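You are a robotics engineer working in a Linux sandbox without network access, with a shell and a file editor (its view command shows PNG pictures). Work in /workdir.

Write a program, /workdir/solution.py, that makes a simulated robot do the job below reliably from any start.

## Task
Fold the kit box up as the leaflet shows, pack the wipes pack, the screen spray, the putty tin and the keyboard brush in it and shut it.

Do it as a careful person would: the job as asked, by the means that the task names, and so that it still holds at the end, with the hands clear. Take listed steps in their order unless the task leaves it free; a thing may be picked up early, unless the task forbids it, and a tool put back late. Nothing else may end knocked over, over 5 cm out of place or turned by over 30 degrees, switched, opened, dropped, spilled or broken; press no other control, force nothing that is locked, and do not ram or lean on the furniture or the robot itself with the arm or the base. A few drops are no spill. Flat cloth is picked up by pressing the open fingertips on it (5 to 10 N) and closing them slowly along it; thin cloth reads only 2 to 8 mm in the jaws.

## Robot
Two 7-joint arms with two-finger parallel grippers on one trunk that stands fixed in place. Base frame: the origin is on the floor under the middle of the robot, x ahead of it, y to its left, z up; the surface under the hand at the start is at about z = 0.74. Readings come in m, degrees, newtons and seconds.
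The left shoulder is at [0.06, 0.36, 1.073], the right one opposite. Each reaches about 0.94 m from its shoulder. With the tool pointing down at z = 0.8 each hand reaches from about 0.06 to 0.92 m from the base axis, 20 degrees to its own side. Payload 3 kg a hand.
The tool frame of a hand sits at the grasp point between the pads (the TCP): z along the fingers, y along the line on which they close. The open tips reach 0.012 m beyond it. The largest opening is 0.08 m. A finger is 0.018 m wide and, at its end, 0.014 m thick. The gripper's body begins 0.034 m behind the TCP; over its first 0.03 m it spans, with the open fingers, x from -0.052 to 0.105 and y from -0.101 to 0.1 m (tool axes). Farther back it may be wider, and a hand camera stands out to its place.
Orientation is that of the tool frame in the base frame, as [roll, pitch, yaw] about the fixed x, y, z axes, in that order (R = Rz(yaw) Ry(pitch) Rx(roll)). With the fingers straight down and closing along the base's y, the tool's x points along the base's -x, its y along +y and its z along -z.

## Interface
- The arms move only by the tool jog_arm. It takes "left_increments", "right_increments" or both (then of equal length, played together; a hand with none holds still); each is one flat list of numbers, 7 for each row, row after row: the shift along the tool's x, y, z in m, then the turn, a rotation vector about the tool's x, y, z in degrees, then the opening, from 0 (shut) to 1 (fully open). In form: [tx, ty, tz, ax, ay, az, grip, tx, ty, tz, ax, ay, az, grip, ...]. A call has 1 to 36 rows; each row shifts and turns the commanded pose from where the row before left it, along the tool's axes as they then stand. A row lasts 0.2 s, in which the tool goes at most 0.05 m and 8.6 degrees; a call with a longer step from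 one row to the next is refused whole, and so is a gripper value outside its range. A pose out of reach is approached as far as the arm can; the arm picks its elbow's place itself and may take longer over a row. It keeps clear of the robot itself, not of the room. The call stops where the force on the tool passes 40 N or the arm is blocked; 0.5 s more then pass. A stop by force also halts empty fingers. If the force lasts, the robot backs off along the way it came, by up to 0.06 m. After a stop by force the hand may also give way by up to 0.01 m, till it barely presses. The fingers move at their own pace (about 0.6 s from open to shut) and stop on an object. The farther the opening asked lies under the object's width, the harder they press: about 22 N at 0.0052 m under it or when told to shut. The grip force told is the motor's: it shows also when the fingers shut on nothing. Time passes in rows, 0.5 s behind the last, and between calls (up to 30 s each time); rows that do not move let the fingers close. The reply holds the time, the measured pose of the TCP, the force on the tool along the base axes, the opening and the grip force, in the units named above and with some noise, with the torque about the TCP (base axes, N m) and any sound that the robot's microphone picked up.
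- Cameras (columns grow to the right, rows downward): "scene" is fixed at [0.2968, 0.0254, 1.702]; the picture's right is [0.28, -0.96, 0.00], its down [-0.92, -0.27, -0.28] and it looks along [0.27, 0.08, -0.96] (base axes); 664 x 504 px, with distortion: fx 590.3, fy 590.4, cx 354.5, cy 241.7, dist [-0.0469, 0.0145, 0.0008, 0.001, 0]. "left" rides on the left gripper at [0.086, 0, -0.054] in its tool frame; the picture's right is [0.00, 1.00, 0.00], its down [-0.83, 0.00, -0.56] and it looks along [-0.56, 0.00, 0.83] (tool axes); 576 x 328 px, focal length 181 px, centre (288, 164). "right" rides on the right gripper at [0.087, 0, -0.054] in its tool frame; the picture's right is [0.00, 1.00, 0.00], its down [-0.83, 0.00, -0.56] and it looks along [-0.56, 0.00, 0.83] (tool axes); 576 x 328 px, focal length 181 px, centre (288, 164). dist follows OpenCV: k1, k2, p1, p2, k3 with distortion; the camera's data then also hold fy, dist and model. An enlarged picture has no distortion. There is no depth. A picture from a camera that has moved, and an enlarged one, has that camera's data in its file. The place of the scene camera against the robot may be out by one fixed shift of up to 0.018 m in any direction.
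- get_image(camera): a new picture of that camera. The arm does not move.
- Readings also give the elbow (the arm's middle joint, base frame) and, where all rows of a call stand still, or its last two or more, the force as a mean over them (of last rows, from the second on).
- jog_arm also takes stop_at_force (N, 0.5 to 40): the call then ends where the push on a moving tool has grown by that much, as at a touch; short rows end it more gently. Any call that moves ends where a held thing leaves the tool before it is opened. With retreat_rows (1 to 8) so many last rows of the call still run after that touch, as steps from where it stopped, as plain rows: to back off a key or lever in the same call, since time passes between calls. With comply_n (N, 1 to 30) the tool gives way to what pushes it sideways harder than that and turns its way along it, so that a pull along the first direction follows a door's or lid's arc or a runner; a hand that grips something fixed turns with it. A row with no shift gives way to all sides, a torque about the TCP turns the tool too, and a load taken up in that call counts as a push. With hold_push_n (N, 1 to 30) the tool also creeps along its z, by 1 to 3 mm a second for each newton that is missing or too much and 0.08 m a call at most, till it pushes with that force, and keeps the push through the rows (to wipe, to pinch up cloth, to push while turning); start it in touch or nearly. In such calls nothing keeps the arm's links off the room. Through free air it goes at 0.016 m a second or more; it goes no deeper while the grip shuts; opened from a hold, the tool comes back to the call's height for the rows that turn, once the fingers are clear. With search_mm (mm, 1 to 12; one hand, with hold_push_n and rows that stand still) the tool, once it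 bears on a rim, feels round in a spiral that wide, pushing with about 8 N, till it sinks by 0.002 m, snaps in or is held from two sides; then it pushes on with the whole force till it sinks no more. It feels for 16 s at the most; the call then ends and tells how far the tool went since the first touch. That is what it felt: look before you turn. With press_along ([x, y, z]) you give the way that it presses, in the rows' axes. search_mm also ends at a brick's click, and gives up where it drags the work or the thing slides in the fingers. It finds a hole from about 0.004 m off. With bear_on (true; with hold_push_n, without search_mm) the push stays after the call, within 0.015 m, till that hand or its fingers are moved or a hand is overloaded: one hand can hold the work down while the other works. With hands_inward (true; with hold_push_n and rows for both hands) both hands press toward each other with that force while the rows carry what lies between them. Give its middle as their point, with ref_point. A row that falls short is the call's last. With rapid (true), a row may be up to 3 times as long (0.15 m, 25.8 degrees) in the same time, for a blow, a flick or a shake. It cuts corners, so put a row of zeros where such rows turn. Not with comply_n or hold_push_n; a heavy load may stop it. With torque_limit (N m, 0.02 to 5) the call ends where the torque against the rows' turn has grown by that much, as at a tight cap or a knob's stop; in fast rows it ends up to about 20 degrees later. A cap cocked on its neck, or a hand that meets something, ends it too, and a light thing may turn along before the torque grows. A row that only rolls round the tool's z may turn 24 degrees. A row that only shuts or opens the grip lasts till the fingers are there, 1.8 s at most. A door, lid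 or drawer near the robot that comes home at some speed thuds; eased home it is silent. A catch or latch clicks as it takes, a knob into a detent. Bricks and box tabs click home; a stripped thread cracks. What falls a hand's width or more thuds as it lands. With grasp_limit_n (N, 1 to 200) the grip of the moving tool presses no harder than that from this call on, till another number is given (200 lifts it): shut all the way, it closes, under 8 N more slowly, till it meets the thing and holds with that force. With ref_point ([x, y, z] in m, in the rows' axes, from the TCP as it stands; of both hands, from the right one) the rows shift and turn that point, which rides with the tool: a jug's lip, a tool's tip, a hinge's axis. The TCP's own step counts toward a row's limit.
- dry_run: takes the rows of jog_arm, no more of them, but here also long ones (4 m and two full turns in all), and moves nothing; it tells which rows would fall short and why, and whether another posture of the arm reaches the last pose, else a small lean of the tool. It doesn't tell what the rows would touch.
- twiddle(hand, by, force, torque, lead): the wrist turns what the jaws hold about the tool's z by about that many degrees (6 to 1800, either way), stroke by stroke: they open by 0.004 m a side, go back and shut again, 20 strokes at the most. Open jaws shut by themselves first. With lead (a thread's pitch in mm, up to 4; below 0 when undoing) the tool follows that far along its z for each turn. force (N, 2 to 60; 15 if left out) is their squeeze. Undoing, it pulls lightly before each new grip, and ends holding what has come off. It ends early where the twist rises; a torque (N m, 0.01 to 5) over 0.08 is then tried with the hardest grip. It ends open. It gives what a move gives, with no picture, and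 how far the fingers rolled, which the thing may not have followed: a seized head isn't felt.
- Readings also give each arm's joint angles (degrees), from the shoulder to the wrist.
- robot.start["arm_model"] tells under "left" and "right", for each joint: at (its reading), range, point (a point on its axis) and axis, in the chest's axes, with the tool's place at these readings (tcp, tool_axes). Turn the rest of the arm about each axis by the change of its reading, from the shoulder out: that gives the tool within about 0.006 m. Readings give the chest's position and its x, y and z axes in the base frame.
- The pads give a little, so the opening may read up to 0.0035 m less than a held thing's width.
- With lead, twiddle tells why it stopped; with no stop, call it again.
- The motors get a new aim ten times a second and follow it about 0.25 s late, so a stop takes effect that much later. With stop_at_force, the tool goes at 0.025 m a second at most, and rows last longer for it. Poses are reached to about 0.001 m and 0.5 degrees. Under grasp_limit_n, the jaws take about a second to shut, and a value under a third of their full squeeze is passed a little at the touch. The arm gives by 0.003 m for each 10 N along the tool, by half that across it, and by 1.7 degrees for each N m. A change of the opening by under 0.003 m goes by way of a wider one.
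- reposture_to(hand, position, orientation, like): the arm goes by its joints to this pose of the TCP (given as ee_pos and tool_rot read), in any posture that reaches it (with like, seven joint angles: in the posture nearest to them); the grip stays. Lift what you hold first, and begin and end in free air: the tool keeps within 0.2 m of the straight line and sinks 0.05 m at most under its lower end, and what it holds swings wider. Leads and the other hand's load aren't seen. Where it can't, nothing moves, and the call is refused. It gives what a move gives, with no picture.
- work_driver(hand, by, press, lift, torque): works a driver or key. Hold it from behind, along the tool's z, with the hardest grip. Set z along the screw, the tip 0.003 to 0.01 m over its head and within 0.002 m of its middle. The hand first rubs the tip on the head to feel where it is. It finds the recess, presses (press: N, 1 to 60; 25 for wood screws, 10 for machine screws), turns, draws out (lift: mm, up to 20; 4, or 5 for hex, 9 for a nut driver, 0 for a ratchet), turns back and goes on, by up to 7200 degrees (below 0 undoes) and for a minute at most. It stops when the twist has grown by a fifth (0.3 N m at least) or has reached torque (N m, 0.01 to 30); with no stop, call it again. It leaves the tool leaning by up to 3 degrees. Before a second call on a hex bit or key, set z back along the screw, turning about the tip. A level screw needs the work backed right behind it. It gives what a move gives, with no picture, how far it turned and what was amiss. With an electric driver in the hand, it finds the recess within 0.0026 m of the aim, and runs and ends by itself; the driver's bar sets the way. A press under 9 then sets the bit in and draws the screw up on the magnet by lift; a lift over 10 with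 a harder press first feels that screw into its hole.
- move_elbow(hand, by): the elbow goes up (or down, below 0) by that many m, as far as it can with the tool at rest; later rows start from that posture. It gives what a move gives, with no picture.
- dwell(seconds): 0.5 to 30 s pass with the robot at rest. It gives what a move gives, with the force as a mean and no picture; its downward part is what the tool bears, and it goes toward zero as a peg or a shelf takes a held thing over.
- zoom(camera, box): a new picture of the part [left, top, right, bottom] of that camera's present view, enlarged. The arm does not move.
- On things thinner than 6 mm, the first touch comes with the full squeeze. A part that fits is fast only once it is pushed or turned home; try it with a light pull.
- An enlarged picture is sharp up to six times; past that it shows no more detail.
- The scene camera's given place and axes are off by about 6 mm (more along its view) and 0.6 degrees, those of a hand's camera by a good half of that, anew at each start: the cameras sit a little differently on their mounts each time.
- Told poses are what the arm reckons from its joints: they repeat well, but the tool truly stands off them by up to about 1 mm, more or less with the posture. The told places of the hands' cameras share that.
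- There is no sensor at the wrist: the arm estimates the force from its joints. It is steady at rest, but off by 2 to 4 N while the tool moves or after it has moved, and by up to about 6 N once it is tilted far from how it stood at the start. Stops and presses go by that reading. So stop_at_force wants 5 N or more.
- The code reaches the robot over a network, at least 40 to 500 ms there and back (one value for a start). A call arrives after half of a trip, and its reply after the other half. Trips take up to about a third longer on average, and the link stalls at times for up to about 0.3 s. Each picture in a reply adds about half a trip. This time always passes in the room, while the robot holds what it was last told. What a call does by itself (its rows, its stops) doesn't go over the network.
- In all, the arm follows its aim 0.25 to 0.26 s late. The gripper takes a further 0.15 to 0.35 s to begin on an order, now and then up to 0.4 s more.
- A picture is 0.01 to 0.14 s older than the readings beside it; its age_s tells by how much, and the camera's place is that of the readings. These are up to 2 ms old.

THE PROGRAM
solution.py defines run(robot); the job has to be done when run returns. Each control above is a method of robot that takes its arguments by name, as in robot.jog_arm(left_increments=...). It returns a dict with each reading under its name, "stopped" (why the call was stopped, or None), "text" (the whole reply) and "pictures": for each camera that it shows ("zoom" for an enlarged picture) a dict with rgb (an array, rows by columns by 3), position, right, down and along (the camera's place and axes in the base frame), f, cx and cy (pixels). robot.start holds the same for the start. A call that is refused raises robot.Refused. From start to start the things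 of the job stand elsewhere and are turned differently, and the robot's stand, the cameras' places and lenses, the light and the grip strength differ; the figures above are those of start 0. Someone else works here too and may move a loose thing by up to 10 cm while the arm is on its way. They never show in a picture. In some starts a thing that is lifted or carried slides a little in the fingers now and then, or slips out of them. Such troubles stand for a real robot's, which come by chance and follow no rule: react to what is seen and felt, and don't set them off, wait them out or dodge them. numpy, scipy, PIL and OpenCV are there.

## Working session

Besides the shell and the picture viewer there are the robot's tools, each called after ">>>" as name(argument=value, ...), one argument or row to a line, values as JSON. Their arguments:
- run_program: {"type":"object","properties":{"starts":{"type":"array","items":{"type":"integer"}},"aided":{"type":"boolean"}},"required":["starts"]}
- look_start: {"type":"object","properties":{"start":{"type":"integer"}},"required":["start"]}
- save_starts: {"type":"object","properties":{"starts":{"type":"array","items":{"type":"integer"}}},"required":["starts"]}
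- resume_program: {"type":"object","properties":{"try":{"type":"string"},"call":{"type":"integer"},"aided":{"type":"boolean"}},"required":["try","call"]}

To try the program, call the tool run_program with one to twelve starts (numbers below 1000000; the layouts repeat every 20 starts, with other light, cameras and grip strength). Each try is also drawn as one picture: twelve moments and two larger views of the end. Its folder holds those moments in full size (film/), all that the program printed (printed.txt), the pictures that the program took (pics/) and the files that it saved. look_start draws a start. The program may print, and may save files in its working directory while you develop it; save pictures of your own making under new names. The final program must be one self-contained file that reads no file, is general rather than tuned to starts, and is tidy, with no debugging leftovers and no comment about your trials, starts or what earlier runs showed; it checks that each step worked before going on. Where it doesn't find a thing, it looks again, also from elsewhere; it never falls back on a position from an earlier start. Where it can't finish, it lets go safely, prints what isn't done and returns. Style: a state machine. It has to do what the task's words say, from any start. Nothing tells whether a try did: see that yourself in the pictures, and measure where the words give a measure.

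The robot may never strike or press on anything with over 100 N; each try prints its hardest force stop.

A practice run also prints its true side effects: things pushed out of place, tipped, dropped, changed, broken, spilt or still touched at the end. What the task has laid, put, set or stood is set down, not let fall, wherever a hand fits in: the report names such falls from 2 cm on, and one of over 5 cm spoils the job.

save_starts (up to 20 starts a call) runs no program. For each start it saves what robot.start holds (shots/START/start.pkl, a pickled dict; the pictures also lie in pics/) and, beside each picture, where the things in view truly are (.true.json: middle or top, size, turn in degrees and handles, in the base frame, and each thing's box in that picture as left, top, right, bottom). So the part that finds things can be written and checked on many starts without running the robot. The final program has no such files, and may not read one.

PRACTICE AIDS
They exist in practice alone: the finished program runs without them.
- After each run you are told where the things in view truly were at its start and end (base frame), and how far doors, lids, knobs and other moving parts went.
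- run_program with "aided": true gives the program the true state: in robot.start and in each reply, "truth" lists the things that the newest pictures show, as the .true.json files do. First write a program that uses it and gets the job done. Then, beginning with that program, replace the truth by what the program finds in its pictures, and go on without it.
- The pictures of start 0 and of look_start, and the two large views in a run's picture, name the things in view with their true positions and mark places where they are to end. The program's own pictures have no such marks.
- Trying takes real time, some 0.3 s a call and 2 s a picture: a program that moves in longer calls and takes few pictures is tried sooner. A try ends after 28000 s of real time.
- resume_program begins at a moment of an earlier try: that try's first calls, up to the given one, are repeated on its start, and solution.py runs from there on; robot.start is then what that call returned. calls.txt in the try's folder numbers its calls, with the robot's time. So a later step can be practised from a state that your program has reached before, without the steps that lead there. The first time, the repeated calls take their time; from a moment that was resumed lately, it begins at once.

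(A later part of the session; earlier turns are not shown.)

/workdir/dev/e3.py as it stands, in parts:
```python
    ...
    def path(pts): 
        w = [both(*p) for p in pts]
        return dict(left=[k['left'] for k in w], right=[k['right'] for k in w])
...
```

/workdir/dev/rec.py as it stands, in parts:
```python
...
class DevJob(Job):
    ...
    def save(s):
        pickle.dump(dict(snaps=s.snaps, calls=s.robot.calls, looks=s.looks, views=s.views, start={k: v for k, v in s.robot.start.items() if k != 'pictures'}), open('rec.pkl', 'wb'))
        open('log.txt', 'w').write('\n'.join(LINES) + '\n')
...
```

View /workdir/runs/119_start194/film.png

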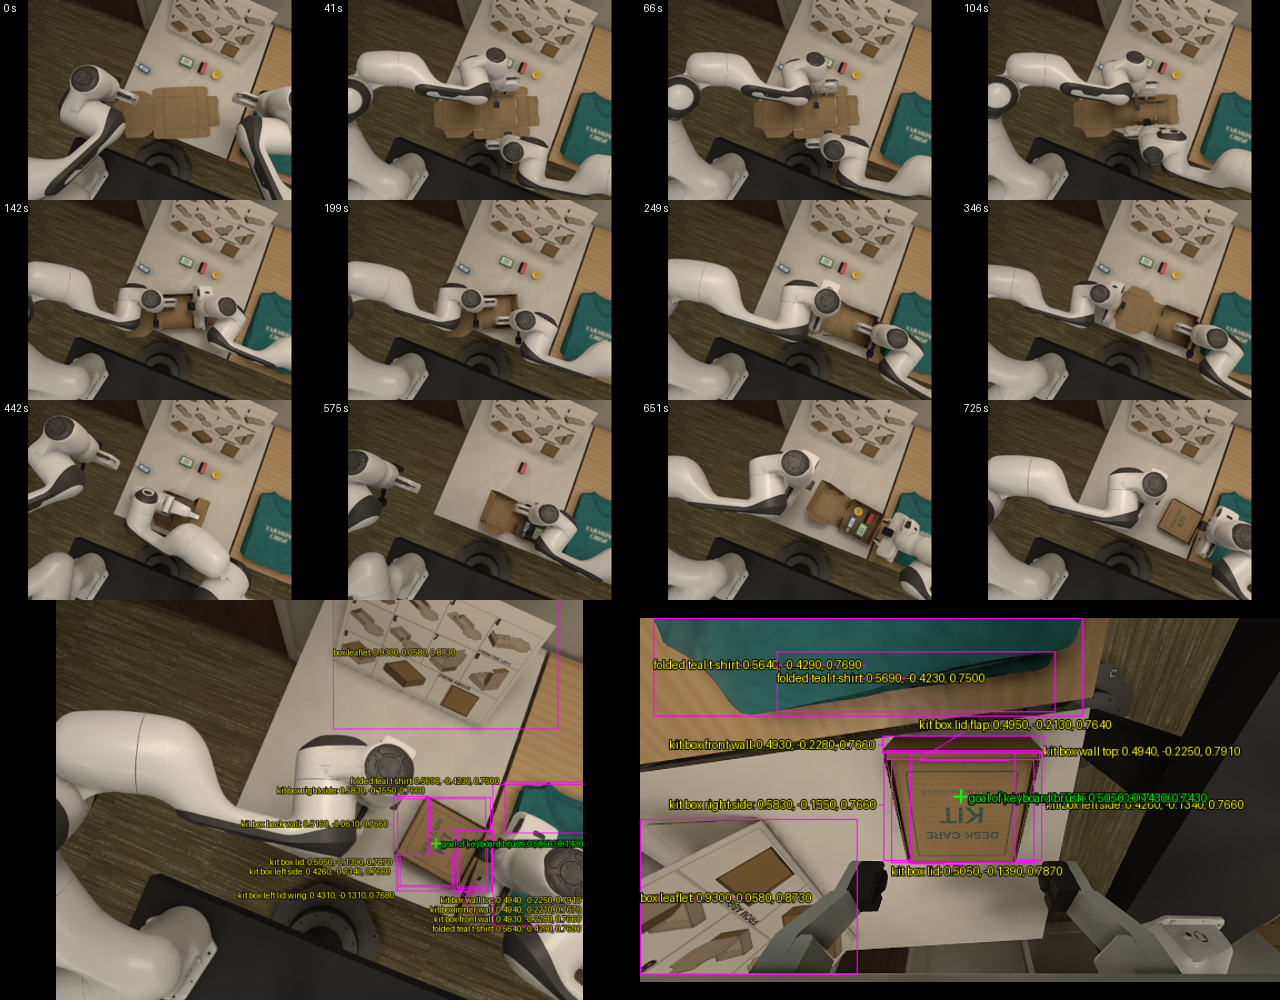

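```bash
cd /workdir && python - <<'E'
from PIL import Image
import numpy as np, cv2, glob, os
def last(r, cam):
    ps = sorted(glob.glob(f'{r}/pics/*_{cam}.png'), key=lambda p:int(os.path.basename(p).split('_')[0])); return np.array(Image.open(ps[-1]).convert('RGB'))
rows=[]
for r in ('runs/119_start194','runs/119_start195'):
    t=[]
    for cam in ('left','right'):
        a=last(r,cam)[80:300,178:398]
        a=cv2.resize(a,(620,620),interpolation=cv2.INTER_CUBIC); cv2.putText(a,r[-3:]+cam,(4,20),0,0.7,(255,0,255),2); t.append(a)
    rows.append(np.concatenate(t,1))
Image.fromarray(np.concatenate(rows)).save('tmp/b.png')
E
```

```text
(no output)
```

View /workdir/tmp/b.png

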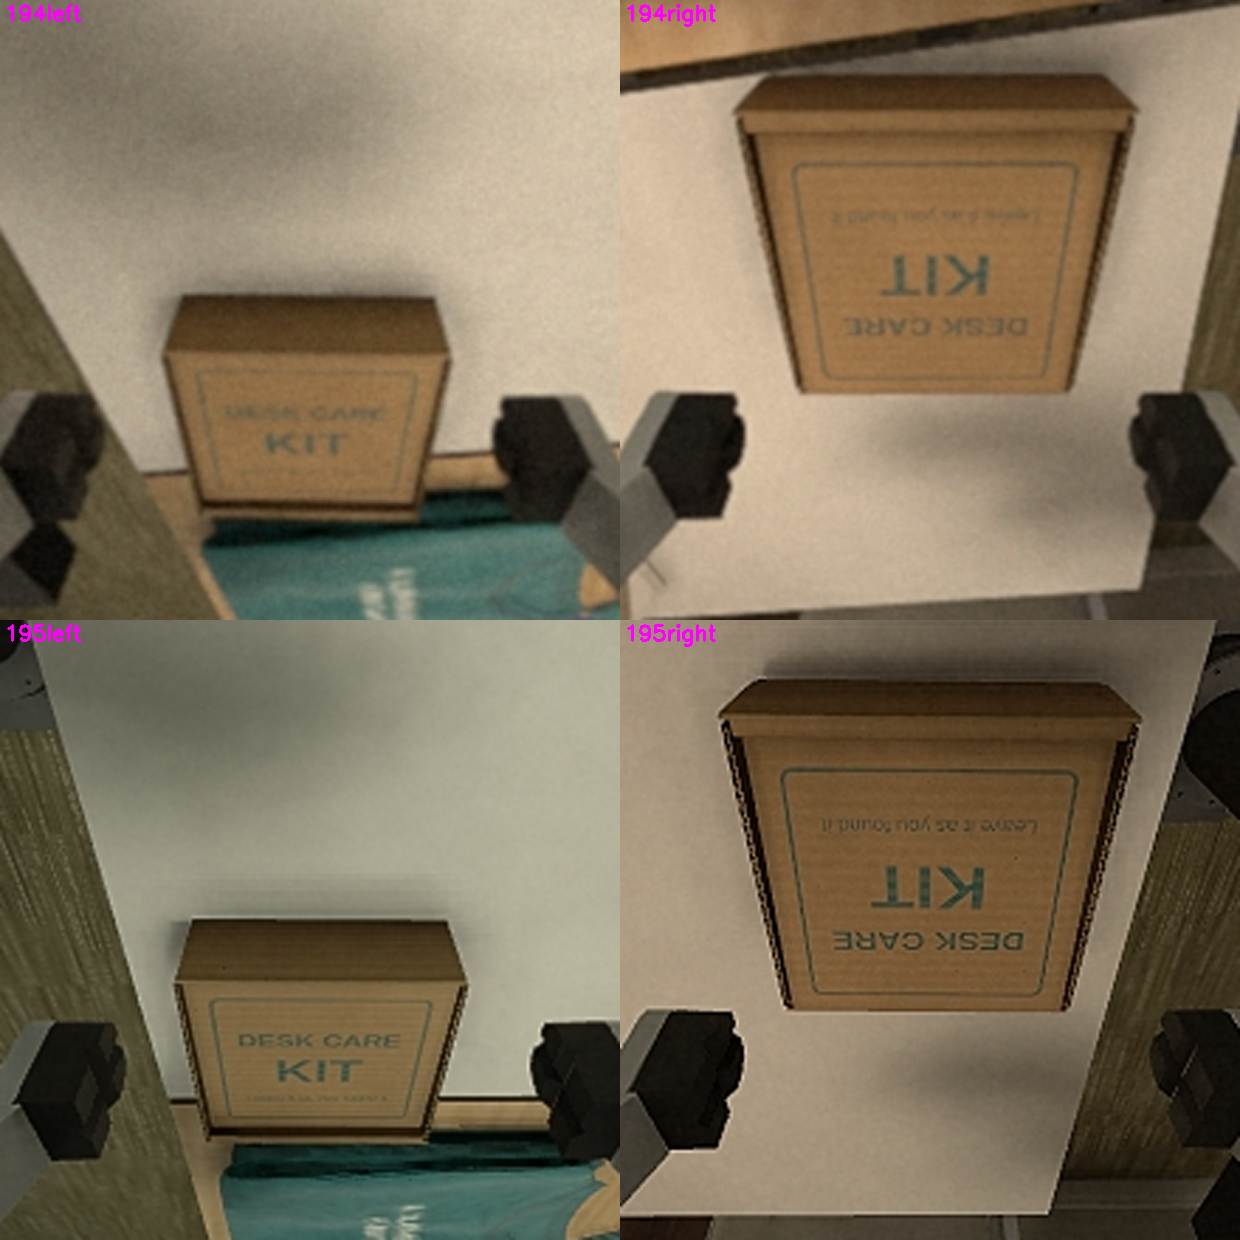

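```bash
cd /workdir && for d in runs/118_start* runs/119_start*; do cmp -s solution.py $d/solution.py && echo -n "same " || echo -n "DIFF:$d "; done; echo; python -m py_compile solution.py && echo compiles; grep -nE "truth|open\(|pickle|imread|imwrite|np\.(load|save)" solution.py | head; ls runs | sed 's/_.*//' | sort -n | uniq | tail -3
```

```text
same same same same same same same same same same same same same same same same same same same same 
compiles
117
118
119
```

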